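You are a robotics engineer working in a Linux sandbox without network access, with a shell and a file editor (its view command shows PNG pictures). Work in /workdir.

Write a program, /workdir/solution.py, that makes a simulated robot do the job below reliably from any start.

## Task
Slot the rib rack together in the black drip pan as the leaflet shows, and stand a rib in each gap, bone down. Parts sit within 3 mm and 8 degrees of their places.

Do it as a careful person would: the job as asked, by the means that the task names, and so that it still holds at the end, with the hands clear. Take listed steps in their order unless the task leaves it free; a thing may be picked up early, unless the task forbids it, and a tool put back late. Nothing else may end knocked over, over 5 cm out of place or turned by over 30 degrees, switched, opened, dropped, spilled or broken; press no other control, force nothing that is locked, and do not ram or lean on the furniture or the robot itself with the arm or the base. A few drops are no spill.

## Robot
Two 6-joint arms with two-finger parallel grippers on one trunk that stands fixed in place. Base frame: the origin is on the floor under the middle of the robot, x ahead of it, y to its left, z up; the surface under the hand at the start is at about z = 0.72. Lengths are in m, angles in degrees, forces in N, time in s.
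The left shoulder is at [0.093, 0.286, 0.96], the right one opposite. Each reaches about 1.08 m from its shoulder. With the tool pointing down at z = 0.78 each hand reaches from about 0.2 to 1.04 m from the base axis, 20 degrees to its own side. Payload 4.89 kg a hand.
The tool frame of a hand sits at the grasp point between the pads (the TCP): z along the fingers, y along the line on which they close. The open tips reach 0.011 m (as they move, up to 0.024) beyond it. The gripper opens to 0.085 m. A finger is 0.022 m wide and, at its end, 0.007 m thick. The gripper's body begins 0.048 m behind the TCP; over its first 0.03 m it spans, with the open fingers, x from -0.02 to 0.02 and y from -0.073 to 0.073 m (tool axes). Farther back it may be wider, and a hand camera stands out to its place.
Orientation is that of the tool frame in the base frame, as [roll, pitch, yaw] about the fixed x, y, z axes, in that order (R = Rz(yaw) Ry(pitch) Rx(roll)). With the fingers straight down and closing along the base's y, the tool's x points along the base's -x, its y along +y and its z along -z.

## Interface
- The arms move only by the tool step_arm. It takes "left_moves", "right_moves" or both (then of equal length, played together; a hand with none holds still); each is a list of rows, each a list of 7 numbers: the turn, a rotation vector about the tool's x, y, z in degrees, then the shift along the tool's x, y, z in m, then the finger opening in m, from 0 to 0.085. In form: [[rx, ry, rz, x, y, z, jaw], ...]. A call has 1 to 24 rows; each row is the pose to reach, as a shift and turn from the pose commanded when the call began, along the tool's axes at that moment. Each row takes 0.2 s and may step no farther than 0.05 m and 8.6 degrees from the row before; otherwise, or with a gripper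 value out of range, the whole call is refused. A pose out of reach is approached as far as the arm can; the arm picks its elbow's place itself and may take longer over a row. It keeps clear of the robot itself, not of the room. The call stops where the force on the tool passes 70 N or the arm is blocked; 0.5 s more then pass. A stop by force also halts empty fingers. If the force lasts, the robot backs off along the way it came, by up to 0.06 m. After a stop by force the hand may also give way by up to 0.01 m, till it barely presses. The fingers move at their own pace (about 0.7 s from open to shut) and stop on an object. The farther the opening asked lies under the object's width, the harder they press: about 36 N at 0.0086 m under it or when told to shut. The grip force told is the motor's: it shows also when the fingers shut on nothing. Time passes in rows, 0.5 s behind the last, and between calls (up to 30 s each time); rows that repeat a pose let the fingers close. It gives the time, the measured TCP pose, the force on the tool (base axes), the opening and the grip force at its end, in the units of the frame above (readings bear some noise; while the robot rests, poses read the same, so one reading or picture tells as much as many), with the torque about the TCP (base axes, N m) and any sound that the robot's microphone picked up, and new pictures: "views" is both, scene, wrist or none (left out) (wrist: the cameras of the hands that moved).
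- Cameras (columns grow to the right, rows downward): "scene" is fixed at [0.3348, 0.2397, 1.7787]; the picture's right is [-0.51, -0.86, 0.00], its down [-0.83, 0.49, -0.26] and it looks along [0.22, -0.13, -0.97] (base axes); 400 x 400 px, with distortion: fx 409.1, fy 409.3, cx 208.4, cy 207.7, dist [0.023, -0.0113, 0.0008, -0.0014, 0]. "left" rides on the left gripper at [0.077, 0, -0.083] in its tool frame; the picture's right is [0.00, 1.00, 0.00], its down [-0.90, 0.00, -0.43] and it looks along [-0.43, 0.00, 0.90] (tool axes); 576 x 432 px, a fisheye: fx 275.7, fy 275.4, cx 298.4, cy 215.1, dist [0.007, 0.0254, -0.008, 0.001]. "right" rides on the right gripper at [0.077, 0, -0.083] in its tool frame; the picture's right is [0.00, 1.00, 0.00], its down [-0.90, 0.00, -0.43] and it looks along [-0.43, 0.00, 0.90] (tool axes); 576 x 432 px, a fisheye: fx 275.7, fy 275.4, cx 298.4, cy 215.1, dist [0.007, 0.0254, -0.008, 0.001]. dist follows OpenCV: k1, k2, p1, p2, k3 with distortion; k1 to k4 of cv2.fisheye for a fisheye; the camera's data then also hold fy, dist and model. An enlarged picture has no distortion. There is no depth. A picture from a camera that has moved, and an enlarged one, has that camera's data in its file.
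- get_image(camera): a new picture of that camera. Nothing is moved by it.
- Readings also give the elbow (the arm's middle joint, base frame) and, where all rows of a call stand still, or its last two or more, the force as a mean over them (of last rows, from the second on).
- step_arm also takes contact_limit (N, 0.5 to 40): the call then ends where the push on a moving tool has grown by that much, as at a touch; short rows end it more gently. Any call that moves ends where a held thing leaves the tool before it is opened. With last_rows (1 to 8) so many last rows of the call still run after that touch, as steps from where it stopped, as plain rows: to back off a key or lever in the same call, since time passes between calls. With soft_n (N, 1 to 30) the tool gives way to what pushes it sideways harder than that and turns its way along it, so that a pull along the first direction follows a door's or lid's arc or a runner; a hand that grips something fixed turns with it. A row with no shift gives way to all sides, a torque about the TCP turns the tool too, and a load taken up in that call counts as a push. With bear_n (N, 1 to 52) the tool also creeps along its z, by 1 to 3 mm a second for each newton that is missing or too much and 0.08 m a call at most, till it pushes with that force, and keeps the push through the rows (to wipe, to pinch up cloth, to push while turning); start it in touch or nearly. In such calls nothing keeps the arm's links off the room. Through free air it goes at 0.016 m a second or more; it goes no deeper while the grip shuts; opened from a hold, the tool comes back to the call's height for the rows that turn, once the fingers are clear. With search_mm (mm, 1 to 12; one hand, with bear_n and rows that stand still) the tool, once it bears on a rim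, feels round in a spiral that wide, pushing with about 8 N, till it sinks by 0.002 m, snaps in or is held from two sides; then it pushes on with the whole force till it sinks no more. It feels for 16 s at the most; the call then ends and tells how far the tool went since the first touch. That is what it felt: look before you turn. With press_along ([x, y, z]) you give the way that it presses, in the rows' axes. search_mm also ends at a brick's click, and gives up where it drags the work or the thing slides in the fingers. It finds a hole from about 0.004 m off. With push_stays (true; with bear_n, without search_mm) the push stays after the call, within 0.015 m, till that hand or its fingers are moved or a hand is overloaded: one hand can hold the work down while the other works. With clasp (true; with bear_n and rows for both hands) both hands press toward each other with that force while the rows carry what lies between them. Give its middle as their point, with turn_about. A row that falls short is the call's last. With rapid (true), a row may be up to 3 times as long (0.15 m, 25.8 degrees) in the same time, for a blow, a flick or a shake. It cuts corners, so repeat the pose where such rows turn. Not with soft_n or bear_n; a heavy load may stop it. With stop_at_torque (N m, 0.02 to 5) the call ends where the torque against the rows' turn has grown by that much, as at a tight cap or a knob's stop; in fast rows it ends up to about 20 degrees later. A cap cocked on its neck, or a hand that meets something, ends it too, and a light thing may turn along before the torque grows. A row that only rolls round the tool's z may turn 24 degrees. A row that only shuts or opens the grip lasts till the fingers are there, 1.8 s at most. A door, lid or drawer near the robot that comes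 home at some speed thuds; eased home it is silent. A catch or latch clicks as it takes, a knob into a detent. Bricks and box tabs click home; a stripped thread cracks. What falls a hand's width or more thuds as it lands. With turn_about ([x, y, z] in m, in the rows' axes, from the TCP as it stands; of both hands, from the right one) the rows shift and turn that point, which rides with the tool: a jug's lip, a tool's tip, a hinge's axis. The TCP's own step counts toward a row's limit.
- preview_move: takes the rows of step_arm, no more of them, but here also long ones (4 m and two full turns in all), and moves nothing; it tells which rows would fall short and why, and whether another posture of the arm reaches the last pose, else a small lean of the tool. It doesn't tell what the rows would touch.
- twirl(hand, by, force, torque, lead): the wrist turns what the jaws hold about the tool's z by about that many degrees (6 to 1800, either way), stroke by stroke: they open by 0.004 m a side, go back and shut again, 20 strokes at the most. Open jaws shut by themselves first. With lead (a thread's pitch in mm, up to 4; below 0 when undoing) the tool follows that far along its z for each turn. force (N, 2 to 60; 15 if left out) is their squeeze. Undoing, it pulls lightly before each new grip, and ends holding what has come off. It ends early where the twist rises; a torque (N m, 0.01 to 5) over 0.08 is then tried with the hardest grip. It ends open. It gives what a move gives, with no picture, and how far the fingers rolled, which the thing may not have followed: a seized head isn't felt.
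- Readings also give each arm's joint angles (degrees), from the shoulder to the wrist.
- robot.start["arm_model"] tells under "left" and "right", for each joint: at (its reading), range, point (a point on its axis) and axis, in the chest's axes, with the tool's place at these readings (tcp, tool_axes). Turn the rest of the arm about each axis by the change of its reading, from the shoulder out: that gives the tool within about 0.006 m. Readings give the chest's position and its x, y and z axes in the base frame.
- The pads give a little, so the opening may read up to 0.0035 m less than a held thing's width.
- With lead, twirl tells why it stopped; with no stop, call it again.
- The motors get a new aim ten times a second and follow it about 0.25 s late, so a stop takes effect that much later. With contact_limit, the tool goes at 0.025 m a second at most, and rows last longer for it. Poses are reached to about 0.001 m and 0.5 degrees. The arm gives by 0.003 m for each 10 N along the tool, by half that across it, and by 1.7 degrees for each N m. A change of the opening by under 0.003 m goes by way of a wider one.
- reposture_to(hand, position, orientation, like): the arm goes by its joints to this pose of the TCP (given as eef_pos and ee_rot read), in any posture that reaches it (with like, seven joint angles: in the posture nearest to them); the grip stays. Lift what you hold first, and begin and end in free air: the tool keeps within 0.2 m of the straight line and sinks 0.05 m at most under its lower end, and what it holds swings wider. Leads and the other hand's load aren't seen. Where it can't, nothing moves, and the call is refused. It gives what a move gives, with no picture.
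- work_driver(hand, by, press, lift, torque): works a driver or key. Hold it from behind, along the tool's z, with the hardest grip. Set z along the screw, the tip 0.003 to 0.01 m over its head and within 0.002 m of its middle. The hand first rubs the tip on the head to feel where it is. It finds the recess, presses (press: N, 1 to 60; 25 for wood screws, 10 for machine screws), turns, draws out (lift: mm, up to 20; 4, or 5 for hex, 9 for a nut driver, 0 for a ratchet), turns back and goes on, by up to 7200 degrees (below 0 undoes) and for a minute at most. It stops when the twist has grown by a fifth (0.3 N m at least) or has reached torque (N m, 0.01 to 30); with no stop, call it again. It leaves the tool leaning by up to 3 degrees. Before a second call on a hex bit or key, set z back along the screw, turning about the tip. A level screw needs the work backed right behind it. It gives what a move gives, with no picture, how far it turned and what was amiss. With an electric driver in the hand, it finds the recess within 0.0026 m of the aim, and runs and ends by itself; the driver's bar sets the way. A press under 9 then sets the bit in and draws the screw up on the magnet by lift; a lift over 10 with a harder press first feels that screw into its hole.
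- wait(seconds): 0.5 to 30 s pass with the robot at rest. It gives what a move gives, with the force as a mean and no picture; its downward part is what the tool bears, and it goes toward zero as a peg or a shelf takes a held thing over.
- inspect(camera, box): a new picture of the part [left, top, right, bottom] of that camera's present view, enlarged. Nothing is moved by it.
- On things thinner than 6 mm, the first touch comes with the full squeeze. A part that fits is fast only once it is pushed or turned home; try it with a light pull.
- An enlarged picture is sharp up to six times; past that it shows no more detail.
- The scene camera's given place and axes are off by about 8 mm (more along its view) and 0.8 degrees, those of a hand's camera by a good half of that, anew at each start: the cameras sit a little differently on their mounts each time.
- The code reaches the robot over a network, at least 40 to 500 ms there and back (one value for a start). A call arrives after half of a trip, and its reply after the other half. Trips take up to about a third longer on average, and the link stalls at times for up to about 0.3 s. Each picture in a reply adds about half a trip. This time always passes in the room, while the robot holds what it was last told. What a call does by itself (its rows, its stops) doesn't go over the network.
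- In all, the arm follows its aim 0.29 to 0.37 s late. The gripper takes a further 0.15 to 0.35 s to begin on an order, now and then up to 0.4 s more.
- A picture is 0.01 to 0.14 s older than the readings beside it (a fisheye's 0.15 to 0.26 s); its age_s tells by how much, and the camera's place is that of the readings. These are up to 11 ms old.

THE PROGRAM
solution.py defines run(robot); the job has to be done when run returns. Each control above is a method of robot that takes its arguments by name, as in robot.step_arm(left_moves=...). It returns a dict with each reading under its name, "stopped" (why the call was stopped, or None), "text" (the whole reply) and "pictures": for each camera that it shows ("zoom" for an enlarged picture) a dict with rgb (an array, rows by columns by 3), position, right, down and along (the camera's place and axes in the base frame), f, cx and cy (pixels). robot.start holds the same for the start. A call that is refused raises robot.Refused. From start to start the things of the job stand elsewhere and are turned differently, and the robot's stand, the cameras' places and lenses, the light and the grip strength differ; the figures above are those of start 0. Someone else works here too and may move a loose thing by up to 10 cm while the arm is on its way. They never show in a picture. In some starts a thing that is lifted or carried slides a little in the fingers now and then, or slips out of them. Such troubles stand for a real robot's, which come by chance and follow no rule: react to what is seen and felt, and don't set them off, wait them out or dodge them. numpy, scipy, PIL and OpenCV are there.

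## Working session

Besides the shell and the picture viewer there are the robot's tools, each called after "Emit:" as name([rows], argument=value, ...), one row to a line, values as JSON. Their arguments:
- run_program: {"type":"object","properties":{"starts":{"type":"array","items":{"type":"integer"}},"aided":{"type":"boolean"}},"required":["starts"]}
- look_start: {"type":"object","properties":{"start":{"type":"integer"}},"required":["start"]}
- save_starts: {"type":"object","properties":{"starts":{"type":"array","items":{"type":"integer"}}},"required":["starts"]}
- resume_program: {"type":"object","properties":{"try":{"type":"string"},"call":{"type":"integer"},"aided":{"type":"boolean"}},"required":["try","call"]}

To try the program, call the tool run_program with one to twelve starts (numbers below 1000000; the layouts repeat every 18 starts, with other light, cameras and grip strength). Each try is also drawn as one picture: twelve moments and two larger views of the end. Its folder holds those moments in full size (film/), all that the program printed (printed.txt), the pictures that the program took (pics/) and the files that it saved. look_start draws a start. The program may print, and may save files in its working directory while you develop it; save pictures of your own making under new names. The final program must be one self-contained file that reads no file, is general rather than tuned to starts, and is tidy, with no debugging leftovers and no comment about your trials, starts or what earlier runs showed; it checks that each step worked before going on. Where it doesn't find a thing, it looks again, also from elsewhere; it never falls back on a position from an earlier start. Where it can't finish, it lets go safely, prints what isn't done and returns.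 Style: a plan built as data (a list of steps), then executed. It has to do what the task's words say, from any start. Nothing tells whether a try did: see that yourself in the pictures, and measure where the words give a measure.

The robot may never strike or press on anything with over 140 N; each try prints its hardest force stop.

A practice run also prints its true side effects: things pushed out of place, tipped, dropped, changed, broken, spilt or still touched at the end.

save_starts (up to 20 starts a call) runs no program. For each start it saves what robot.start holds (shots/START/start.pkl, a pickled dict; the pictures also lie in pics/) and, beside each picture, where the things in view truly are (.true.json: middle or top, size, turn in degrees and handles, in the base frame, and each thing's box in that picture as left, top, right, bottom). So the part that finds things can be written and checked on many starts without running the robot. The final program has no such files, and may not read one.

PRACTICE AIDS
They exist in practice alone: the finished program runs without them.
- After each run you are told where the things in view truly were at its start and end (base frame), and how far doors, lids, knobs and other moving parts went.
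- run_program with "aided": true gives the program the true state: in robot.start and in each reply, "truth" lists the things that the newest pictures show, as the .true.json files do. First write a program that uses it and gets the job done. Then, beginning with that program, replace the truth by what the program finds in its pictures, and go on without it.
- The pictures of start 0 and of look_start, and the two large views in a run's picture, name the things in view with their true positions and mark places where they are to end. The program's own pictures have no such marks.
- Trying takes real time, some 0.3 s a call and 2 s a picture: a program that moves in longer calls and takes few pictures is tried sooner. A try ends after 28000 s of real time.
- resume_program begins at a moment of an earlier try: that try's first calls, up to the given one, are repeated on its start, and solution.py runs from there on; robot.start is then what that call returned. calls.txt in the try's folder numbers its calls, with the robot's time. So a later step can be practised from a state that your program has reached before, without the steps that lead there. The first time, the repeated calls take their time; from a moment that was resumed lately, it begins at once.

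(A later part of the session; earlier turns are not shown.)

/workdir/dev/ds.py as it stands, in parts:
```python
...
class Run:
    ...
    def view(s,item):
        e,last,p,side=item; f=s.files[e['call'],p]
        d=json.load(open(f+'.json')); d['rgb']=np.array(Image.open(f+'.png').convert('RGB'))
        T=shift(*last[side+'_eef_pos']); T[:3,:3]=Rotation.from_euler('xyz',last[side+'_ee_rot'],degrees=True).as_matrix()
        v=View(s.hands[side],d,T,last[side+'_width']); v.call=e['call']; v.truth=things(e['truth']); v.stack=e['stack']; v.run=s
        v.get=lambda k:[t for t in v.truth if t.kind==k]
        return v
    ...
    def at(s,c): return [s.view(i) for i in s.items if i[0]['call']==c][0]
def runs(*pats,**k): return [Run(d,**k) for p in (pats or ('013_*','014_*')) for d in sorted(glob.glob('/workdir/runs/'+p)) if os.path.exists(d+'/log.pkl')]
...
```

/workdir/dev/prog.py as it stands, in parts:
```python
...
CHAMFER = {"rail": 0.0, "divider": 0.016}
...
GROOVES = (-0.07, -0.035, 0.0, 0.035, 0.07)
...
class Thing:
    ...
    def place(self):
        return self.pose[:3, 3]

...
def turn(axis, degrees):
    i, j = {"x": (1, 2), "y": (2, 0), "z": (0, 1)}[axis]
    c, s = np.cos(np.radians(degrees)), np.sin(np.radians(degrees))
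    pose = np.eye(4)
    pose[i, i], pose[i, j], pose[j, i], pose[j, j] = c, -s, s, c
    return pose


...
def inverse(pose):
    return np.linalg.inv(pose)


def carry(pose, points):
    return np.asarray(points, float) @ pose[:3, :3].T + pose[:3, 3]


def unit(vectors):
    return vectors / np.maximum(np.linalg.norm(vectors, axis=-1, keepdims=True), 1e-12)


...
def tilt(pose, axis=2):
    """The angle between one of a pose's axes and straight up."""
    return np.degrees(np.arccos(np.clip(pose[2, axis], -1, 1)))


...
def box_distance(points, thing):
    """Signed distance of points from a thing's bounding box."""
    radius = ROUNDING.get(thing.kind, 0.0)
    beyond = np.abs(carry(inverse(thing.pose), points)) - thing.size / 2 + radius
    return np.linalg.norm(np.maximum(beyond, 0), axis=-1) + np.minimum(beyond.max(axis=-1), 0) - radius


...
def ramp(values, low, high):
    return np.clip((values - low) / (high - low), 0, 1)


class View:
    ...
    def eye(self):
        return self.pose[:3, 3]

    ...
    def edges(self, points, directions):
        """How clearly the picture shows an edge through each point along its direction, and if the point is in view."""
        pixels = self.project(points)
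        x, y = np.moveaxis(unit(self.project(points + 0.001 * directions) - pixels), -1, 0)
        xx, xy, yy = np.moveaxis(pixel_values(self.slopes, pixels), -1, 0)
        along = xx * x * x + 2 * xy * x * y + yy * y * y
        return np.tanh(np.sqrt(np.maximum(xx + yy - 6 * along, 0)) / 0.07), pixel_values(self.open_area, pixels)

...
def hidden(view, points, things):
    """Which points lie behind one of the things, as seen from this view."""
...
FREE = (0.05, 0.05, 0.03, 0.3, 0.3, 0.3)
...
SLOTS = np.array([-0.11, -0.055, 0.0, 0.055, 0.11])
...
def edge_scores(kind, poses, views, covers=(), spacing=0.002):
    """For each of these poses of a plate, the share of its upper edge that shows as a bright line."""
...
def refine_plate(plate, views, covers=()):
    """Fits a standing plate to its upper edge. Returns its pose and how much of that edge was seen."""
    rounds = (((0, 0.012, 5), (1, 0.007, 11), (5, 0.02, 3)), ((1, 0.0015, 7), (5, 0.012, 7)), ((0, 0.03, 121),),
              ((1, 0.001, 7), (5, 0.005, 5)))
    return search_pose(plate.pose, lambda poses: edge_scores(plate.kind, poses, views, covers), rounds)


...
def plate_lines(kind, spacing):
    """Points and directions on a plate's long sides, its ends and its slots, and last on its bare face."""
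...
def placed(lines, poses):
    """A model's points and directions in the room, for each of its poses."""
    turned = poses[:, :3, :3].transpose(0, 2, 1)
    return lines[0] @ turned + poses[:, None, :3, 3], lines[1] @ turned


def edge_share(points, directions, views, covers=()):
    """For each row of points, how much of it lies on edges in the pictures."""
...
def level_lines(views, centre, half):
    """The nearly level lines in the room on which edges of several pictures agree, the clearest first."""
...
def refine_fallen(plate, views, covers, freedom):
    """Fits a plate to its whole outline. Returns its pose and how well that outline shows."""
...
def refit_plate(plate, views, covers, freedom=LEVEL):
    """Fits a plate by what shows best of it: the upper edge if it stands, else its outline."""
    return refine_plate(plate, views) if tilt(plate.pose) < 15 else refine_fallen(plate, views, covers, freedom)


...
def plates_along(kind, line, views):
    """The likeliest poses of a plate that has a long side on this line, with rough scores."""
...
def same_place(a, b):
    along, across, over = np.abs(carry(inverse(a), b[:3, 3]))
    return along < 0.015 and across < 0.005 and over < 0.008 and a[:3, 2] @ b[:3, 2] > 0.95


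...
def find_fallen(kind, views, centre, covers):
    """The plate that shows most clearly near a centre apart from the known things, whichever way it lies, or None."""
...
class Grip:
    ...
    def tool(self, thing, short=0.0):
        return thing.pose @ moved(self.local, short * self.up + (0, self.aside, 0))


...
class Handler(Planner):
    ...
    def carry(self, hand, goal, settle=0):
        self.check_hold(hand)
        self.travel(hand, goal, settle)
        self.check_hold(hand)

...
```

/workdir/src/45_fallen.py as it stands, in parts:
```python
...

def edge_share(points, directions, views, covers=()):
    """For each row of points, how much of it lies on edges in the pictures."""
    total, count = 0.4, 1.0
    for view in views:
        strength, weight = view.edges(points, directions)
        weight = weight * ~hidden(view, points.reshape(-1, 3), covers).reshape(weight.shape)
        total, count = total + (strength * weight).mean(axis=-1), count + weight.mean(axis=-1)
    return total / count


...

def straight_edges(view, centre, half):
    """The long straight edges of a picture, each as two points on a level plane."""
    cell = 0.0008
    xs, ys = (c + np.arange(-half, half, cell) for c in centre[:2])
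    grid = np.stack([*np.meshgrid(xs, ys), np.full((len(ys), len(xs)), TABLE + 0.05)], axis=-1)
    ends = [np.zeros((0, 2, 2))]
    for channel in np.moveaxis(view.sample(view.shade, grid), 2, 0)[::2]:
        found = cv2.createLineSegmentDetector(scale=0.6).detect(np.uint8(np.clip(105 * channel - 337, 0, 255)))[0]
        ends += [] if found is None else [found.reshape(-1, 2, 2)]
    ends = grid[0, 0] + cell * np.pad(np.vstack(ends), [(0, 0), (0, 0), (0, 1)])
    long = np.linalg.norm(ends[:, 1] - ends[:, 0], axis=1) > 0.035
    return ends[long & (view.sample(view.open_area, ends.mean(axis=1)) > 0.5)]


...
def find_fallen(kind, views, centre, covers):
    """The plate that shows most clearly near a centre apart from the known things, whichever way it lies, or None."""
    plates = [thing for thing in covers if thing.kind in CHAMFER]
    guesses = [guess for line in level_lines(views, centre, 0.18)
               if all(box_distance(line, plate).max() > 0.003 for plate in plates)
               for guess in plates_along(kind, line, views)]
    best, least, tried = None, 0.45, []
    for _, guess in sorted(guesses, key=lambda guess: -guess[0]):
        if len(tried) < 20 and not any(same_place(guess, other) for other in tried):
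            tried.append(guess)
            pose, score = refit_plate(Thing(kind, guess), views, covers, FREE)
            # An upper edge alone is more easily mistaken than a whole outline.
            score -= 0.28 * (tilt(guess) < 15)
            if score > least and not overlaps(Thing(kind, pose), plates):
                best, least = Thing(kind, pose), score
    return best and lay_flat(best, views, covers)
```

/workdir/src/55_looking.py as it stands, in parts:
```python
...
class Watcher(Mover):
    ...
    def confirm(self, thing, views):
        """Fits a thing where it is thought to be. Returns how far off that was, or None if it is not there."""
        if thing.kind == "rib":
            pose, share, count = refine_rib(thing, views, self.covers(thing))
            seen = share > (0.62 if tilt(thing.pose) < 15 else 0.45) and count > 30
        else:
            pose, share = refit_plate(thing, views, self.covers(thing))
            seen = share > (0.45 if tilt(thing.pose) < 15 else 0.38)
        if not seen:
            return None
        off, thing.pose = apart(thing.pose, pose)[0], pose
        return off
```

View /tmp/m1.png

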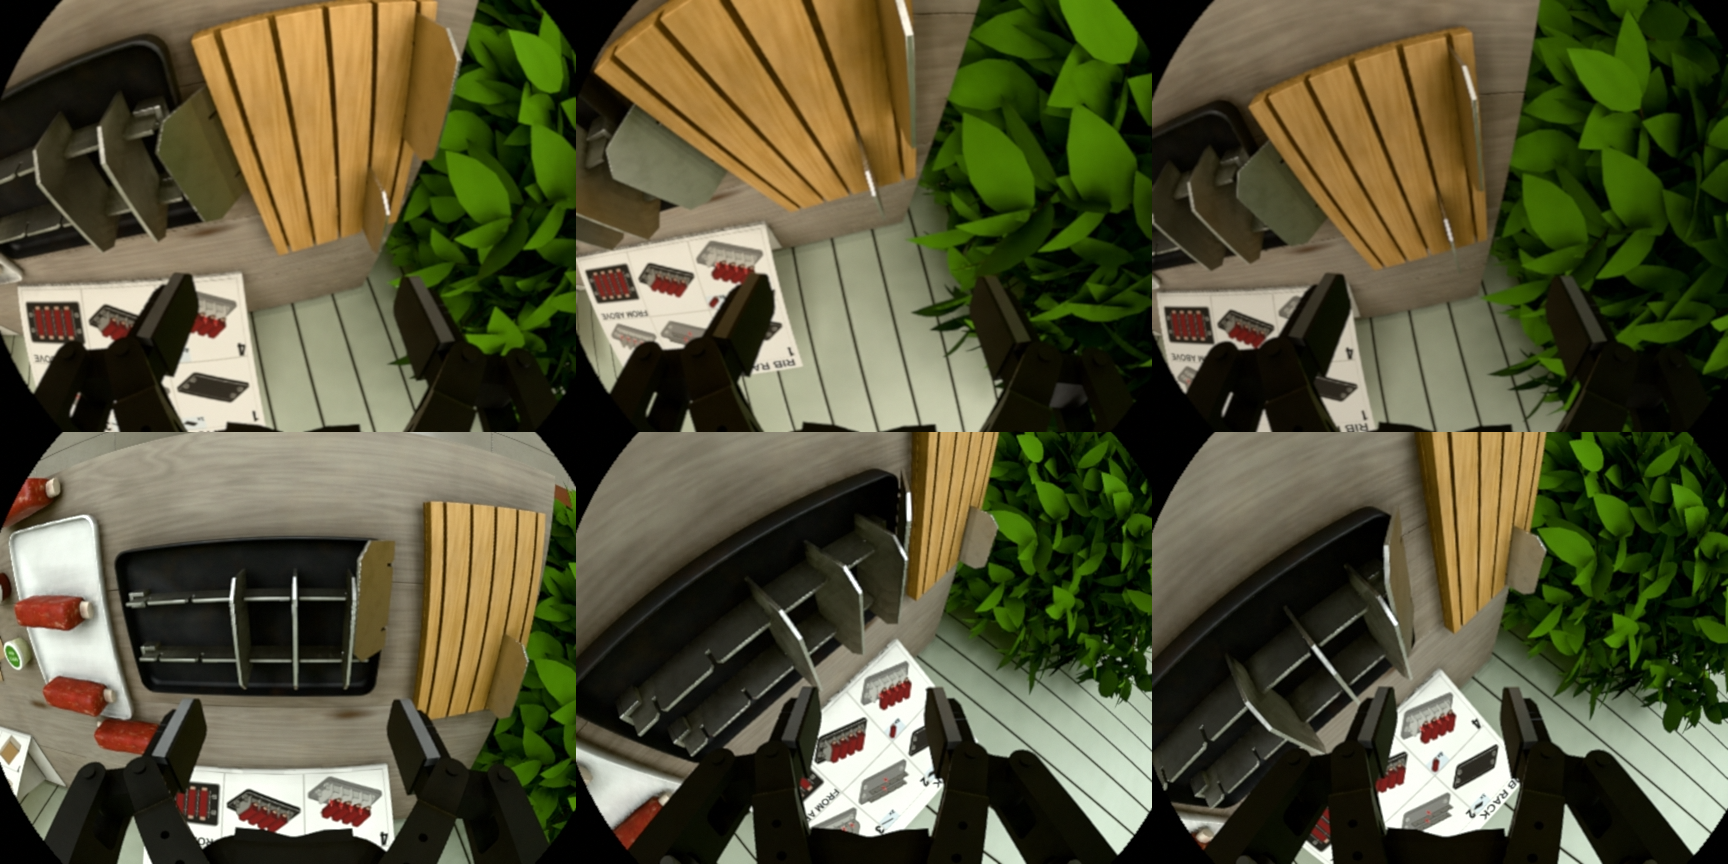

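```bash
cd /workdir; cat src/43_plates.py; cat dev/pl.py; cat src/42_pan.py | sed -n 1,56p
```

```text
# ---------------------------------------------------------------- the plates

SLOTS = np.array([-0.11, -0.055, 0.0, 0.055, 0.11])
RAILS = np.array([-0.035, 0.035])


def upper_edge(kind, eye, spacing):
    """Points on a plate's upper edge, weighted by how well they show from the eye.

    Points in the slots and just beyond the ends, where no edge may show, have negative weights.
    """
    half, _, top = np.array(SIZE[kind]) / 2
    cut = CHAMFER[kind]
    corners = np.array([(half - cut, 0, top), (half, 0, top - cut - 1e-4), (half, 0, 0.013 - top)])
    ring = np.vstack([corners[::-1] * [-1, 1, 1], corners])
    points, directions = along_lines(ring[:-1], ring[1:], spacing)
    facing = (unit(eye - points) * np.cross(directions, (0, 1, 0))).sum(axis=1)
    weights = ramp(facing, 0.15, 0.6) * np.where(np.abs(directions[:, 2]) > 0.9, 0.2, 1) * spacing / 0.002
    bearing = (ring[:, 0] - eye[0]) / np.maximum(eye[2] - ring[:, 2], 0.01)
    outward = lattice((0.001, 0.002, 0.003, 0.005, 0.007, 0.009), [0], [0])
    gaps = [ring[bearing.argmin()] - outward, ring[bearing.argmax()] + outward]
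    if kind == "rail":
        weights *= np.abs(points[:, :1] - SLOTS).min(axis=1) > 0.005
        gaps += [lattice(slot + np.array([-0.0015, 0, 0.0015]), [0], [top]) for slot in SLOTS]
    gaps = np.vstack(gaps)
    weights = np.r_[weights, -ramp(unit(eye - gaps)[:, 2], 0.15, 0.6)]
    points = np.vstack([points, gaps])
    return points, weights * np.minimum(0.2 / np.linalg.norm(eye - points, axis=1), 1) ** 2


def edge_scores(kind, poses, views, covers=(), spacing=0.002):
    """For each of these poses of a plate, the share of its upper edge that shows as a bright line."""
    middle = poses[len(poses) // 2]
    total, shown = np.zeros(len(poses)), 0.0
    for view in views:
        points, weights = upper_edge(kind, carry(inverse(middle), view.eye), spacing)
        world = points @ poses[:, :3, :3].transpose(0, 2, 1) + poses[:, None, :3, 3]
        pixels = view.project(world)
        side = view.project(world + 0.0015 * poses[:, None, :3, 1]) - pixels
        side += 2.5 * unit(side)
        flanks = np.maximum(pixel_values(view.sheen, pixels + side), pixel_values(view.sheen, pixels - side))
        core = (pixel_values(view.sheen, pixels + 0.25 * side) + pixel_values(view.sheen, pixels - 0.25 * side)) / 2
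        line = np.tanh(np.maximum(core - flanks, 0) / 0.25)
        weights = weights * ~hidden(view, carry(middle, points), covers) * pixel_values(view.open_area, pixels)
        total += (weights * (line - 0.35)).sum(axis=1)
        shown += np.maximum(weights, 0).sum(axis=1).max()
    return 0.35 + total / max(shown, 12)


def search_pose(pose, score, spans):
    """The best pose nearby. Each of the spans is one round: (axis, half width, steps) for every axis tried."""
    best = 0.0
    for span in spans:
        changes = np.zeros((int(np.prod([steps for _, _, steps in span])), 6))
        changes[:, [axis for axis, _, _ in span]] = lattice(*[np.linspace(-half, half, steps) for _, half, steps in span])
        moves = np.tile(np.eye(4), (len(changes), 1, 1))
        moves[:, :3, :3], moves[:, :3, 3] = Rotation.from_rotvec(changes[:, 3:]).as_matrix(), changes[:, :3]
        scores = score(pose @ moves)
        best = scores.max()
        weights = np.maximum(scores - 0.985 * best, 0) + 1e-9
        pose = pose @ twist(weights @ changes / weights.sum())
    return pose, best


def refine_plate(plate, views, covers=()):
    """Fits a standing plate to its upper edge. Returns its pose and how much of that edge was seen."""
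    rounds = (((0, 0.012, 5), (1, 0.007, 11), (5, 0.02, 3)), ((1, 0.0015, 7), (5, 0.012, 7)), ((0, 0.03, 121),),
              ((1, 0.001, 7), (5, 0.005, 5)))
    return search_pose(plate.pose, lambda poses: edge_scores(plate.kind, poses, views, covers), rounds)


def find_plates(views, stand, kinds, known):
    """The plates of these kinds that stand in the grooves; less proof will do where one is known to have stood."""
    plates, places = [], lattice(np.linspace(-0.13, 0.13, 66), np.linspace(-0.006, 0.006, 9))
    for groove in GROOVES:
        found, taken = [], []
        for kind in kinds:
            height = GROOVE_FOOT + (SIZE[kind][2] - SIZE["stand"][2]) / 2
            poses = np.array([stand.pose @ shift(along, groove + aside, height) for along, aside in places])
            scores = edge_scores(kind, poses, views, spacing=0.005)
            for plate in known:
                scores += 0.08 * (plate.kind == kind) * (np.linalg.norm(poses[:, :3, 3] - plate.place, axis=1) < 0.004)
            # A stretch of a rail's edge may pass for a divider, so a rail in its usual place goes first.
            ranks = scores + 0.1 * (kind == "rail") * (np.abs(places[:, 0]) < 0.012)
            found += [(ranks[k], Thing(kind, poses[k])) for k in np.flatnonzero(scores > 0.45)]
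        for _, plate in sorted(found, key=lambda item: -item[0]):
            if all(apart(plate.pose, other.pose)[0] > (plate.size[0] + other.size[0]) / 2 - 0.01 for other in taken):
                taken.append(plate)
        plates += taken
    return plates
from ds import *
C=[]
for r in runs('01[6-9]_*','02*'):
    V=r.views('locate_plates'); N=[e['note'][1] for e in r.log if 'note' in e and e['note'][0]=='locate_plates']
    for k,n in zip(range(0,len(V)-2,3),N):
        T={}
        for v in V[k:k+3]:
            for t in v.truth: T[t.kind,tuple(np.round(t.place,2))]=t
        if not isinstance(n,str): C.append((r.name,V[k].call,V[k:k+3],Thing('stand',n),list(T.values())))
def one(k):
    name,call,vs,st,T=C[k]; t0=time.time(); F=find_plates(vs,st,['rail','divider'] if call<130 else ['divider'],[]); out=[]; used=[]
    for t in T:
        if t.kind not in('rail','divider') or t.tilt>8 or box_distance(t.place,st)>0.03: continue
        f=min([f for f in F if f.kind==t.kind],key=lambda f:np.linalg.norm(f.place-t.place),default=None)
        if f is None or np.linalg.norm(f.place-t.place)>0.012: out.append(('MISS',name,call,t.kind,carry(inverse(st.pose),t.place)*1000)); continue
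        used.append(f); out.append(('ok',carry(inverse(t.pose),f.place)*1000))
    return out+[('GHOST',name,call,f.kind,carry(inverse(st.pose),f.place)*1000) for f in F if f not in used],time.time()-t0
if __name__=='__main__':
    from multiprocessing import Pool
    with Pool(2) as p: R=p.map(one,range(len(C)))
    O=[o for r,_ in R for o in r]
    for o in O:
        if o[0]!='ok': print(*o)
    E=np.array([o[1] for o in O if o[0]=='ok']); print(len(C),'cases',len(E),'ok; rms',np.sqrt((E**2).mean(0)),'max',np.abs(E).max(0),'t',np.mean([t for _,t in R]))
# ---------------------------------------------------------------- the pan and the stand

PAN_BODY = np.vstack([rounded_ring(0.1893, 0.3093, 0.017, height) for height in (0.0105, -0.0063)])


def pan_pieces(pan):
    """The pan's floor and what stands up from it."""
    places = [("long rim", 0.09 * sign, 0) for sign in (1, -1)] + [("short rim", 0, 0.15 * sign) for sign in (1, -1)]
    places += [("clip", x, y) for x, y in product(RAILS, (0.129, -0.129))]
    return [Thing("floor", raised(pan.pose, -0.01)), *(Thing(kind, pan.pose @ shift(x, y)) for kind, x, y in places)]


def refine_pan(pan, views, covers=(), reaches=(0.004, 0.002, 0.0012)):
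    def response(view, rows, scale):
        light = pixel_values(view.lightness, rows)
        return step_across(np.minimum(light, 1.0)) / 0.25 * (1 - ramp(np.roll(light, 6, axis=1), 0.4, 0.6))

    return fit_outline(pan, views, lambda view, pose: silhouette(view, pose, PAN_BODY, 0.004), response,
                       LEVEL, reaches, covers)


def fit_pan(rough, views, covers):
    """The best fit near a rough place, which the shade beside a neighbour may have drawn aside."""
    starts = [Thing("pan", rough.pose @ shift(x, y)) for x, y in lattice((0, -0.012, 0.012), (0, -0.012, 0.012))]
    fits = [refine_pan(start, views, covers, (0.01, 0.005, 0.002, 0.0012)) for start in starts]
    return max(fits, key=lambda fit: fit[1])


def find_pan(views):
    grid, values, seen = plan_view(views, "darkness", TABLE + 0.018, (0.72, -0.05), (0.32, 0.55))
    score, yaw = match_rectangle(grid, values, seen, SIZE["pan"], np.arange(-45, 46, 3), 0.022)
    best = np.unravel_index(score.argmax(), score.shape)
    return Thing("pan", shift(*grid[best][:2], TABLE + SIZE["pan"][2] / 2) @ turn("z", yaw[best])), score[best]


STAND_BODY = lattice((-0.145, 0.145), (-0.087, 0.087), (-0.0105, 0.0105))


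def refine_stand(stand, views, covers=(), reaches=(0.008, 0.004, 0.002)):
    def response(view, rows, scale):
        wood = pixel_values(view.woodiness, rows)
        return -step_across(wood) / 0.4 * (1 - ramp(np.roll(wood, -14, axis=1), 0.75, 0.95))

    return fit_outline(stand, views, lambda view, pose: silhouette(view, pose, STAND_BODY, 0.005), response,
                       LEVEL, reaches, covers)


def find_stand(views, near):
    grid, values, seen = plan_view(views, "woodiness", TABLE + 0.02, near, (0.3, 0.3))
    score, yaw = match_rectangle(grid, values, seen, SIZE["stand"], np.arange(-45, 46, 3), 0.04)
    best = np.unravel_index(score.argmax(), score.shape)
    rough = shift(*grid[best][:2], TABLE + SIZE["stand"][2] / 2) @ turn("z", yaw[best])
    # The dividers hide one side of the stand, so places to both sides are tried too.
    fits = [refine_stand(Thing("stand", rough @ shift(y=aside)), views) for aside in np.linspace(-0.036, 0.036, 7)]
    pose, share, _ = max(fits, key=lambda fit: fit[1])
    return Thing("stand", pose), share * (score[best] > 0.25)
```

```bash
cd /workdir/dev; export OMP_NUM_THREADS=1 OPENBLAS_NUM_THREADS=1; cat > fb.py <<'EOF'
# fallen-plate finder benchmark from logged runs
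from ds import *
def cases(*pats):
    C=[]
    for r in runs(*pats):
        idx={i[0]['call']:i for i in r.items}; cur=[]; pan=stand=None; n=0
        for e in r.log:
            if 'note' in e:
                k=e['note'][0]
                if k=='locate_pan' and not isinstance(e['note'][1],str): pan=e['note'][1]
                if k=='locate_plates' and not isinstance(e['note'][1],str): stand=e['note'][1]
                if k=='find_fallen' and cur:
                    n+=1
                    if n<=18: C.append((r,cur,pan,stand,e['note'][1]))
                    cur=[]
            elif e['call'] in idx and 'locate_strays' in e['stack']: cur.append(idx[e['call']])
        
    return C
def load(c):
    r,g,pan,stand,res=c; vs=[r.view(i) for i in g[-6:]]
    v=vs[0]; d=v.tool[:3,:3]@unit(np.array([-0.25,0,0.97])); p=v.eye+d*(0.75-v.eye[2])/d[2]
    L=[]
    for v in vs:
        for t in v.truth:
            if all(o.kind!=t.kind or np.linalg.norm(o.place-t.place)>0.004 for o in L): L.append(t)
    pan,stand=Thing('pan',pan),Thing('stand',stand); stray=[]; cov=[]
    for t in L:
        if t.kind=='rib': cov.append(t)
        if t.kind not in CHAMFER: continue
        a=carry(inverse(pan.pose),t.place); b=carry(inverse(stand.pose),t.place)
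        seated=t.tilt<3 and ((t.kind=='rail' and abs(abs(a[0])-0.035)<0.003 and abs(a[1])<0.003 and t.place[2]<0.744) or (t.kind=='divider' and abs(a[0])<0.003 and abs(t.place[2]-0.762)<0.002 and np.abs(a[1]-SLOTS).min()<0.003))
        stock=t.tilt<9 and np.abs(b[1]-np.array(GROOVES)).min()<0.006 and abs(b[0])<0.14 and t.place[2]<(0.748 if t.kind=='rail' else 0.762)
        (cov if seated or stock else stray).append(t)
    return r.name,vs[0].call,vs,p,pan,stand,cov,stray
def one(k):
    name,call,vs,p,pan,stand,cov,stray=load(C[k]); t0=time.time()
    kind=stray[0].kind if stray else 'divider'
    f=FIND(kind,vs,p,cov,pan,stand)
    t=min(stray,key=lambda t:np.linalg.norm(t.place-(f.place if f else p)),default=None)
    dist=t and round(float(np.linalg.norm((t.place-p)[:2]))*1000)
    if f is None: return ('MISS' if t else 'none',name,call,kind,t and t.tilt,dist,time.time()-t0)
    if t is None or np.linalg.norm(t.place-f.place)>0.02: return ('GHOST',name,call,kind,f.place*1000,round(tilt(f.pose)),dist,time.time()-t0)
    e=(f.place-t.place)*1000
    return ('ok' if np.abs(e).max()<4 and abs(tilt(f.pose)-t.tilt)<8 else 'BAD',name,call,kind,t.tilt,round(tilt(f.pose)),e,dist,time.time()-t0)
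def FIND(kind,vs,p,cov,pan,stand): return find_fallen(kind,vs,p,cov)
if __name__=='__main__':
    C=cases(*(sys.argv[1:] or ('02*',)))
    from multiprocessing import Pool
    with Pool(2) as p: R=p.map(one,range(len(C)),1)
    for o in R:
        if o[0] not in('ok','none'): print(*o[:-1])
    from collections import Counter
    print(Counter(o[0] for o in R),np.mean([o[-1] for o in R]))
EOF
cat > e15.py <<'EOF'
from fb import *
C=cases('025_start175')
for c in C[:8]:
    name,call,vs,p,pan,stand,cov,stray=load(c)
    if not stray: print(call,'unseen'); continue
    t=stray[0]; g=t.at(t.pose@turn('x',45)); out=[]
    for covs in (cov,cov+[stand]):
        pose,sc=refine_fallen(g,vs,covs,FREE)
        *parts,face=(edge_share(*placed(l,pose[None]),vs,covs)[0] for l in plate_lines('divider',0.004))
        out+=[pose[:3,3]*1000,round(tilt(pose)),round(sc,2),np.array(parts),round(face,2)]
    print(call,p,*out, round(refine_plate(g,vs)[1],2))
    L=level_lines(vs,p,0.18); d=[box_distance(l,g).max() for l in L]; print('   lines',len(L),[(k,round(x*1000,1),L[k][:,2].mean().round(3)) for k,x in enumerate(d) if x<0.004])
EOF
python3 e15.py; time python3 fb.py
```

```text
72 [ 0.74 -0.1   0.75] [741.77 -82.76 736.75] 68 0.59 [0.34 0.12 0.07 0.14 0.06] 0.22 [741.77 -82.76 736.75] 68 0.59 [0.34 0.12 0.07 0.14 0.06] 0.22 0.12
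   lines 90 []
262 [ 0.71 -0.1   0.75] [728.51  57.14 743.34] 46 0.41 [0.88 0.8  0.44 0.67 0.25] 0.29 [728.51  57.2  743.21] 46 0.4 [0.88 0.78 0.43 0.69 0.25] 0.3 0.84
   lines 130 [(24, np.float64(0.0), np.float64(0.728)), (63, np.float64(2.6), np.float64(0.765)), (71, np.float64(2.4), np.float64(0.759)), (83, np.float64(2.2), np.float64(0.77))]
280 [0.71 0.14 0.75] [727.44  57.66 744.02] 44 0.43 [0.83 0.6  0.46 0.66 0.16] 0.09 [727.21  58.27 744.64] 46 0.54 [0.82 0.4  0.52 0.76 0.54] 0.09 0.41
   lines 120 [(27, np.float64(-0.4), np.float64(0.766)), (47, np.float64(0.8), np.float64(0.768)), (79, np.float64(2.7), np.float64(0.724)), (81, np.float64(1.7), np.float64(0.764))]
298 [ 0.71 -0.1   0.75] [728.15  56.9  744.08] 46 0.42 [0.88 0.77 0.42 0.7  0.3 ] 0.29 [728.23  56.98 743.87] 46 0.35 [0.88 0.4  0.41 0.72 0.3 ] 0.3 0.83
   lines 120 [(57, np.float64(2.6), np.float64(0.731)), (58, np.float64(2.7), np.float64(0.759)), (68, np.float64(2.8), np.float64(0.771)), (69, np.float64(-0.4), np.float64(0.727)), (70, np.float64(2.1), np.float64(0.765))]
310 [ 0.71 -0.38  0.75] [727.  57. 745.] 45 0.19 [0.4  0.4  0.4  0.36 0.4 ] 0.4 [727.  57. 745.] 45 0.2 [0.4  0.4  0.4  0.38 0.4 ] 0.4 0.37
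   lines 117 []
322 [ 0.87 -0.35  0.75] [728.97  51.68 744.63] 48 0.23 [0.44 0.47 0.4  0.4  0.4 ] 0.38 [728.93  50.21 745.04] 48 0.22 [0.44 0.43 0.39 0.4  0.4 ] 0.38 0.25
   lines 102 []
334 [ 0.83 -0.1   0.75] [728.48  56.45 745.57] 46 0.38 [0.87 0.82 0.6  0.51 0.25] 0.36 [728.36  57.57 744.61] 47 0.33 [0.86 0.4  0.6  0.53 0.28] 0.33 0.79
   lines 115 [(39, np.float64(2.3), np.float64(0.765)), (46, np.float64(0.3), np.float64(0.729))]
346 [ 0.59 -0.15  0.75] [730.39  57.78 741.78] 47 0.41 [0.75 0.83 0.51 0.78 0.46] 0.47 [731.06  57.9  741.21] 46 0.32 [0.74 0.4  0.51 0.8  0.44] 0.47 0.74
   lines 107 []
MISS 025_start175 262 divider 45 163
MISS 025_start175 280 divider 45 81
MISS 025_start175 298 divider 45 161
MISS 025_start175 310 divider 45 441
MISS 025_start175 322 divider 45 433
MISS 025_start175 334 divider 45 190
MISS 025_start175 346 divider 45 252
MISS 025_start175 358 divider 45 62
MISS 025_start175 433 divider 46 82
MISS 025_start175 451 divider 46 81
MISS 025_start175 469 divider 46 160
MISS 025_start175 481 divider 46 439
MISS 025_start175 493 divider 46 434
GHOST 025_start175 505 divider [710.05 -20.92 782.18] 44 188
MISS 025_start175 517 divider 46 250
MISS 025_start175 529 divider 46 64
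MISS 025_start175 553 divider 46 82
BAD 025_start176 159 divider 22 1 [  4.97 -10.88  -2.6 ] 39
Counter({'ok': 30, 'MISS': 16, 'none': 9, 'GHOST': 1, 'BAD': 1}) 8.347594001836944
real	4m3.214s
user	7m55.157s
sys	0m2.914s
```

```bash
cd /workdir/dev; cat cases.py | head -40; cat e10.py | head -30; grep -l find_fallen /workdir/runs/*/log.pkl | cut -d/ -f4 | tr '\n' ' '
```

```text
from ds import *
PL=[('018_start75',196,'divider',(0.737,0.101,0.743)),('018_start76',243,'divider',(0.64,0.232,0.742)),('018_start80',172,'divider',(0.785,0.292,0.765)),('018_start80',237,'divider',(0.628,0.002,0.737)),
('018_start81',46,'rail',(0.734,-0.018,0.744)),('018_start81',71,'rail',(0.724,-0.21,0.751)),('018_start87',167,'divider',(0.697,0.043,0.791)),('018_start87',192,'divider',(0.699,-0.034,0.761))]
_R={}
def R(n):
    if n not in _R: _R[n]=runs(n)[0]
    return _R[n]
def after(n,c,k=6):
    r=R(n); return [r.view(i) for i in [i for i in r.items if i[0]['call']>c][:k]]
def searches(*pats):
    """(run, first call, kind, truth thing) for each logged find_fallen"""
    out=[]
    for r in runs(*pats):
        _R[r.name]=r; seen=set()
        for e in r.log:
            if 'note' in e and e['note'][0]=='find_fallen' and e['call'] not in seen:
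                seen.add(e['call']); its=[i for i in r.items if i[0]['call']<=e['call']][-6:]; T=things(its[-1][0]['truth'])+things(its[0][0]['truth'])
                F=[t for t in T if t.kind in CHAMFER and t.tilt>8]
                if F: out.append((r.name,its[0][0]['call']-1,F[0].kind,tuple(F[0].place)))
    return out
from ds import *
for r in runs(*sys.argv[1:]):
    print(r.name); last={}; pan=None; R={}
    for e in r.log:
        if 'note' in e:
            n=e['note']
            if n[0]=='lower' and 'rib' in n[1] and pan: print('   lower',e['call'],n[1],'goal',carry(inverse(pan.pose),n[2][:3,3])*1000,'off',n[3]*1000,'lean',round(180-tilt(n[2])))
            if n[0]=='confirm' and n[1]=='rib' and n[3][2,3]>0.78 and pan: print('   seen',e['call'],n[2] and round(n[2]*1000,1),carry(inverse(pan.pose),n[3][:3,3])[:2]*1000)
            continue
        T=things(e['truth']); pan=([t for t in T if t.kind=='pan'] or [pan])[0]
        for t in T:
            if t.kind=='rib' and pan:
                p=carry(inverse(pan.pose),t.place)*1000
                if abs(p[0])<30 and abs(p[1])<110 and p[2]<70:
                    k=int(round((p[1]+82.5)/55)); d=(round(p[0],1),round(p[1]+82.5-55*k,1),round(p[2]-54))
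                    if last.get(k)!=d: print('  ',e['call'],[s for s in e['stack'] if s not in('play','move','g','call','go','travel','_slipping')][0],'gap',4-k,*d,'yaw',round((heading(t.pose)-heading(pan.pose)+90)%180-90)); last[k]=d
019_start103 019_start94 019_start99 021_start132 023_start142 023_start76 024_start151 024_start168 025_start174 025_start175 025_start176 025_start177 025_start178 025_start179 025_start180 025_start181 025_start182 025_start183 
```

```bash
cd /workdir; python3 - <<'EOF'
p='src/45_fallen.py'; s=open(p).read()
old=s[s.index('def edge_share('):s.index('def straight_edges(')]
new='''def edge_share(points, directions, views, covers=(), normals=None):
    """For each row of points, how much of it lies on edges in the pictures that show its face."""
    total, count = 0.4, 1.0
    for view in views:
        strength, weight = view.edges(points, directions)
        weight = weight * ~hidden(view, points.reshape(-1, 3), covers).reshape(weight.shape)
        if normals is not None:
            weight = weight * ramp(np.abs((unit(view.eye - points) * normals[:, None]).sum(axis=-1)), 0.1, 0.4)
        total, count = total + (strength * weight).mean(axis=-1), count + weight.mean(axis=-1)
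    return total / count


def outline_scores(kind, poses, views, covers=(), spacing=0.009):
    """For each pose of a plate, how well all parts of its outline lie on edges while none crosses its face."""
    *parts, face = (edge_share(*placed(lines, poses), views, covers, poses[:, :3, 1] if number > 1 else None)
                    for number, lines in enumerate(plate_lines(kind, spacing)))
    return np.prod(parts, axis=0) ** (1 / len(parts)) - 0.5 * face


'''
s=s.replace(old,new)
s=s.replace('''            score -= 0.28 * (tilt(guess) < 15)
''','''            edge = edge_scores(kind, pose[None], views, covers)[0] - 0.2
            score = score - 0.28 if tilt(guess) < 15 else max(score, (score + edge) / 2)
''')
open(p,'w').write(s)
p='src/55_looking.py'; s=open(p).read()
s=s.replace('''            seen = share > (0.45 if tilt(thing.pose) < 15 else 0.38)
''','''            seen = edge_scores(thing.kind, pose[None], views)[0] > 0.45 or tilt(pose) > 15 and share > 0.38
''')
open(p,'w').write(s)
EOF
cd dev; export OMP_NUM_THREADS=1 OPENBLAS_NUM_THREADS=1; python3 e15.py | grep -v lines;  time python3 fb.py '019_*' '02*'
```

```text
72 [ 0.74 -0.1   0.75] [741.77 -82.76 736.75] 68 0.59 [0.34 0.12 0.07 0.14 0.06] 0.22 [741.77 -82.76 736.75] 68 0.59 [0.34 0.12 0.07 0.14 0.06] 0.22 0.12
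262 [ 0.71 -0.1   0.75] [728.51  57.14 743.34] 46 0.37 [0.88 0.8  0.44 0.67 0.25] 0.29 [728.51  57.2  743.21] 46 0.37 [0.88 0.78 0.43 0.69 0.25] 0.3 0.84
280 [0.71 0.14 0.75] [727.44  57.66 744.02] 44 0.43 [0.83 0.6  0.46 0.66 0.16] 0.09 [727.21  58.27 744.64] 46 0.54 [0.82 0.4  0.52 0.76 0.54] 0.09 0.41
298 [ 0.71 -0.1   0.75] [728.15  56.9  744.08] 46 0.39 [0.88 0.77 0.42 0.7  0.3 ] 0.29 [728.23  56.98 743.87] 46 0.33 [0.88 0.4  0.41 0.72 0.3 ] 0.3 0.83
310 [ 0.71 -0.38  0.75] [727.  57. 745.] 45 0.19 [0.4  0.4  0.4  0.36 0.4 ] 0.4 [727.  57. 745.] 45 0.2 [0.4  0.4  0.4  0.38 0.4 ] 0.4 0.37
322 [ 0.87 -0.35  0.75] [728.97  51.68 744.63] 48 0.23 [0.44 0.47 0.4  0.4  0.4 ] 0.38 [728.93  50.21 745.04] 48 0.22 [0.44 0.43 0.39 0.4  0.4 ] 0.38 0.25
334 [ 0.83 -0.1   0.75] [728.48  56.45 745.57] 46 0.37 [0.87 0.82 0.6  0.51 0.25] 0.36 [728.36  57.57 744.61] 47 0.33 [0.86 0.4  0.6  0.53 0.28] 0.33 0.79
346 [ 0.59 -0.15  0.75] [730.39  57.78 741.78] 47 0.37 [0.75 0.83 0.51 0.78 0.46] 0.47 [731.06  57.9  741.21] 46 0.29 [0.74 0.4  0.51 0.8  0.44] 0.47 0.74
MISS 025_start175 262 divider 45 163
GHOST 025_start175 280 divider [710.69 -13.65 769.88] 42 81
MISS 025_start175 298 divider 45 161
MISS 025_start175 310 divider 45 441
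MISS 025_start175 322 divider 45 433
MISS 025_start175 334 divider 45 190
MISS 025_start175 346 divider 45 252
GHOST 025_start175 358 divider [727.43 -17.59 770.69] 47 62
MISS 025_start175 433 divider 46 82
MISS 025_start175 451 divider 46 81
MISS 025_start175 469 divider 46 160
MISS 025_start175 481 divider 46 439
MISS 025_start175 493 divider 46 434
GHOST 025_start175 505 divider [710.05 -20.92 782.18] 44 188
MISS 025_start175 517 divider 46 250
MISS 025_start175 529 divider 46 64
MISS 025_start175 553 divider 46 82
BAD 025_start176 159 divider 22 1 [  4.97 -10.88  -2.6 ] 39
Counter({'ok': 39, 'MISS': 14, 'none': 9, 'GHOST': 3, 'BAD': 1}) 11.349326704487655
real	6m22.038s
user	12m24.049s
sys	0m3.774s
```

```bash
cd /workdir/dev; export OMP_NUM_THREADS=1 OPENBLAS_NUM_THREADS=1; cat > e15.py <<'EOF'
from fb import *
C=cases('025_start175')
def go(k):
    name,call,vs,p,pan,stand,cov,stray=load(C[k]); t=stray[0]; kind='divider'; o=[f'== {call}']
    plates=[x for x in cov if x.kind in CHAMFER]
    G=[g for line in level_lines(vs,p,0.18) if all(box_distance(line,pl).max()>0.003 for pl in plates) for g in plates_along(kind,line,vs)]
    G.sort(key=lambda g:-g[0]); tried=[]
    near=[(n,round(g[0],2),round(tilt(g[1])),(g[1][:3,3]-t.place)*1000) for n,g in enumerate(G) if np.linalg.norm(g[1][:3,3]-t.place)<0.012]
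    o.append(f'{len(G)} near {near[:3]}')
    for sc,g in G:
        if len(tried)<20 and not any(same_place(g,x) for x in tried):
            tried.append(g); pose,score=refit_plate(Thing(kind,g),vs,cov,FREE); e=edge_scores(kind,pose[None],vs,cov)[0]
            fin=score-0.28 if tilt(g)<15 else max(score,(score+e-0.2)/2)
            if fin>0.38 or np.linalg.norm(pose[:3,3]-t.place)<0.01: o.append(f'  {len(tried)} {sc:.2f} {pose[:3,3]*1000} t{tilt(pose):.0f} out {score:.2f} edge {e:.2f} fin {fin:.2f}')
    return '\n'.join(o)
from multiprocessing import Pool
with Pool(2) as p: print(*p.map(go,[1,2,3,6,8,9,10,14]),sep='\n')
EOF
python3 e15.py
```

```text
== 262
602 near [(7, np.float64(0.31), 44, array([-3.35, -3.6 ,  5.92])), (12, np.float64(0.3), 44, array([-7.45, -4.62,  7.93])), (59, np.float64(0.25), 48, array([-2.84,  3.25,  3.14]))]
  1 0.47 [710.12   3.83 763.68] t6 out 0.77 edge 0.64 fin 0.49
  2 0.42 [709.33 -49.95 758.82] t2 out 0.84 edge 0.94 fin 0.56
  6 0.31 [728.28  57.   743.62] t46 out 0.37 edge 0.40 fin 0.37
== 280
673 near [(19, np.float64(0.34), 44, array([ 2.36, -1.15, -3.45])), (29, np.float64(0.28), 72, array([-2.55,  6.41,  9.75])), (40, np.float64(0.25), 100, array([ 4.24, -6.49, -1.25]))]
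  1 0.65 [710.4    4.96 759.94] t0 out 0.93 edge 0.77 fin 0.65
  2 0.47 [670.63 232.08 759.2 ] t4 out 0.76 edge 1.17 fin 0.48
  9 0.34 [727.49  57.65 743.96] t44 out 0.44 edge 0.08 fin 0.44
  18 0.27 [710.69 -13.65 769.88] t42 out 0.29 edge 0.93 fin 0.51
== 298
578 near [(37, np.float64(0.28), 44, array([ 0.06, -4.35,  7.44])), (47, np.float64(0.26), 52, array([ 4.48,  2.95, -5.3 ])), (121, np.float64(0.21), 56, array([-0.34,  2.42,  3.55]))]
  1 0.62 [710.77 -50.1  761.21] t0 out 0.90 edge 0.79 fin 0.62
  2 0.55 [710.59   4.51 762.04] t2 out 0.83 edge 0.83 fin 0.55
== 334
562 near [(8, np.float64(0.38), 44, array([-0.42, -0.9 ,  4.54])), (10, np.float64(0.37), 48, array([ 1.48,  0.32, -1.63])), (59, np.float64(0.27), 52, array([-2.89, -0.73, 10.06]))]
  1 0.68 [711.27 -50.02 762.3 ] t1 out 0.96 edge 0.81 fin 0.68
  2 0.53 [712.85   4.81 762.13] t4 out 0.83 edge 0.73 fin 0.55
  5 0.38 [728.28  55.83 746.74] t45 out 0.37 edge 0.49 fin 0.37
== 358
665 near [(34, np.float64(0.27), 72, array([-1.13,  6.4 ,  9.03])), (91, np.float64(0.21), 92, array([10.22, -5.51, -2.21])), (110, np.float64(0.19), 112, array([-2.1 ,  6.41,  8.62]))]
  1 0.62 [710.7    5.29 760.45] t0 out 0.91 edge 0.82 fin 0.63
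  3 0.44 [824.5  219.52 760.32] t2 out 0.72 edge 0.89 fin 0.44
  4 0.43 [668.13 232.25 757.34] t3 out 0.72 edge 0.84 fin 0.44
  8 0.30 [727.43 -17.59 770.69] t47 out 0.21 edge 0.90 fin 0.45
== 433
447 near [(15, np.float64(0.33), 44, array([ 1.25, -0.31, -2.52])), (85, np.float64(0.17), 96, array([-2.68, -5.94,  1.6 ]))]
  1 0.65 [710.78   4.57 759.07] t1 out 0.94 edge 0.72 fin 0.66
  7 0.33 [727.84  57.59 743.47] t45 out 0.43 edge 0.11 fin 0.43
== 451
506 near [(23, np.float64(0.26), 96, array([ 6.77, -4.99,  1.44]))]
  10 0.26 [734.71  51.15 743.61] t95 out 0.22 edge 0.05 fin 0.22
== 505
509 near [(8, np.float64(0.38), 44, array([-0.7 , -3.79,  6.15])), (24, np.float64(0.34), 48, array([ 2.46,  0.54, -2.42])), (64, np.float64(0.28), 49, array([-0.83,  1.82, -7.48]))]
  1 0.65 [ 710.78 -158.95  761.4 ] t0 out 0.94 edge 0.82 fin 0.66
  2 0.63 [711.52 -49.51 761.07] t1 out 0.94 edge 0.83 fin 0.66
  3 0.58 [711.55   4.61 762.84] t2 out 0.87 edge 0.85 fin 0.59
  4 0.43 [710.05 -20.92 782.18] t44 out 0.45 edge 0.07 fin 0.45
  5 0.39 [707.09 -15.38 791.11] t92 out 0.42 edge 0.35 fin 0.42
  6 0.38 [728.2  56.1 745.9] t46 out 0.37 edge 0.45 fin 0.37
  16 0.34 [728.3   56.47 745.21] t46 out 0.39 edge 0.44 fin 0.39
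```

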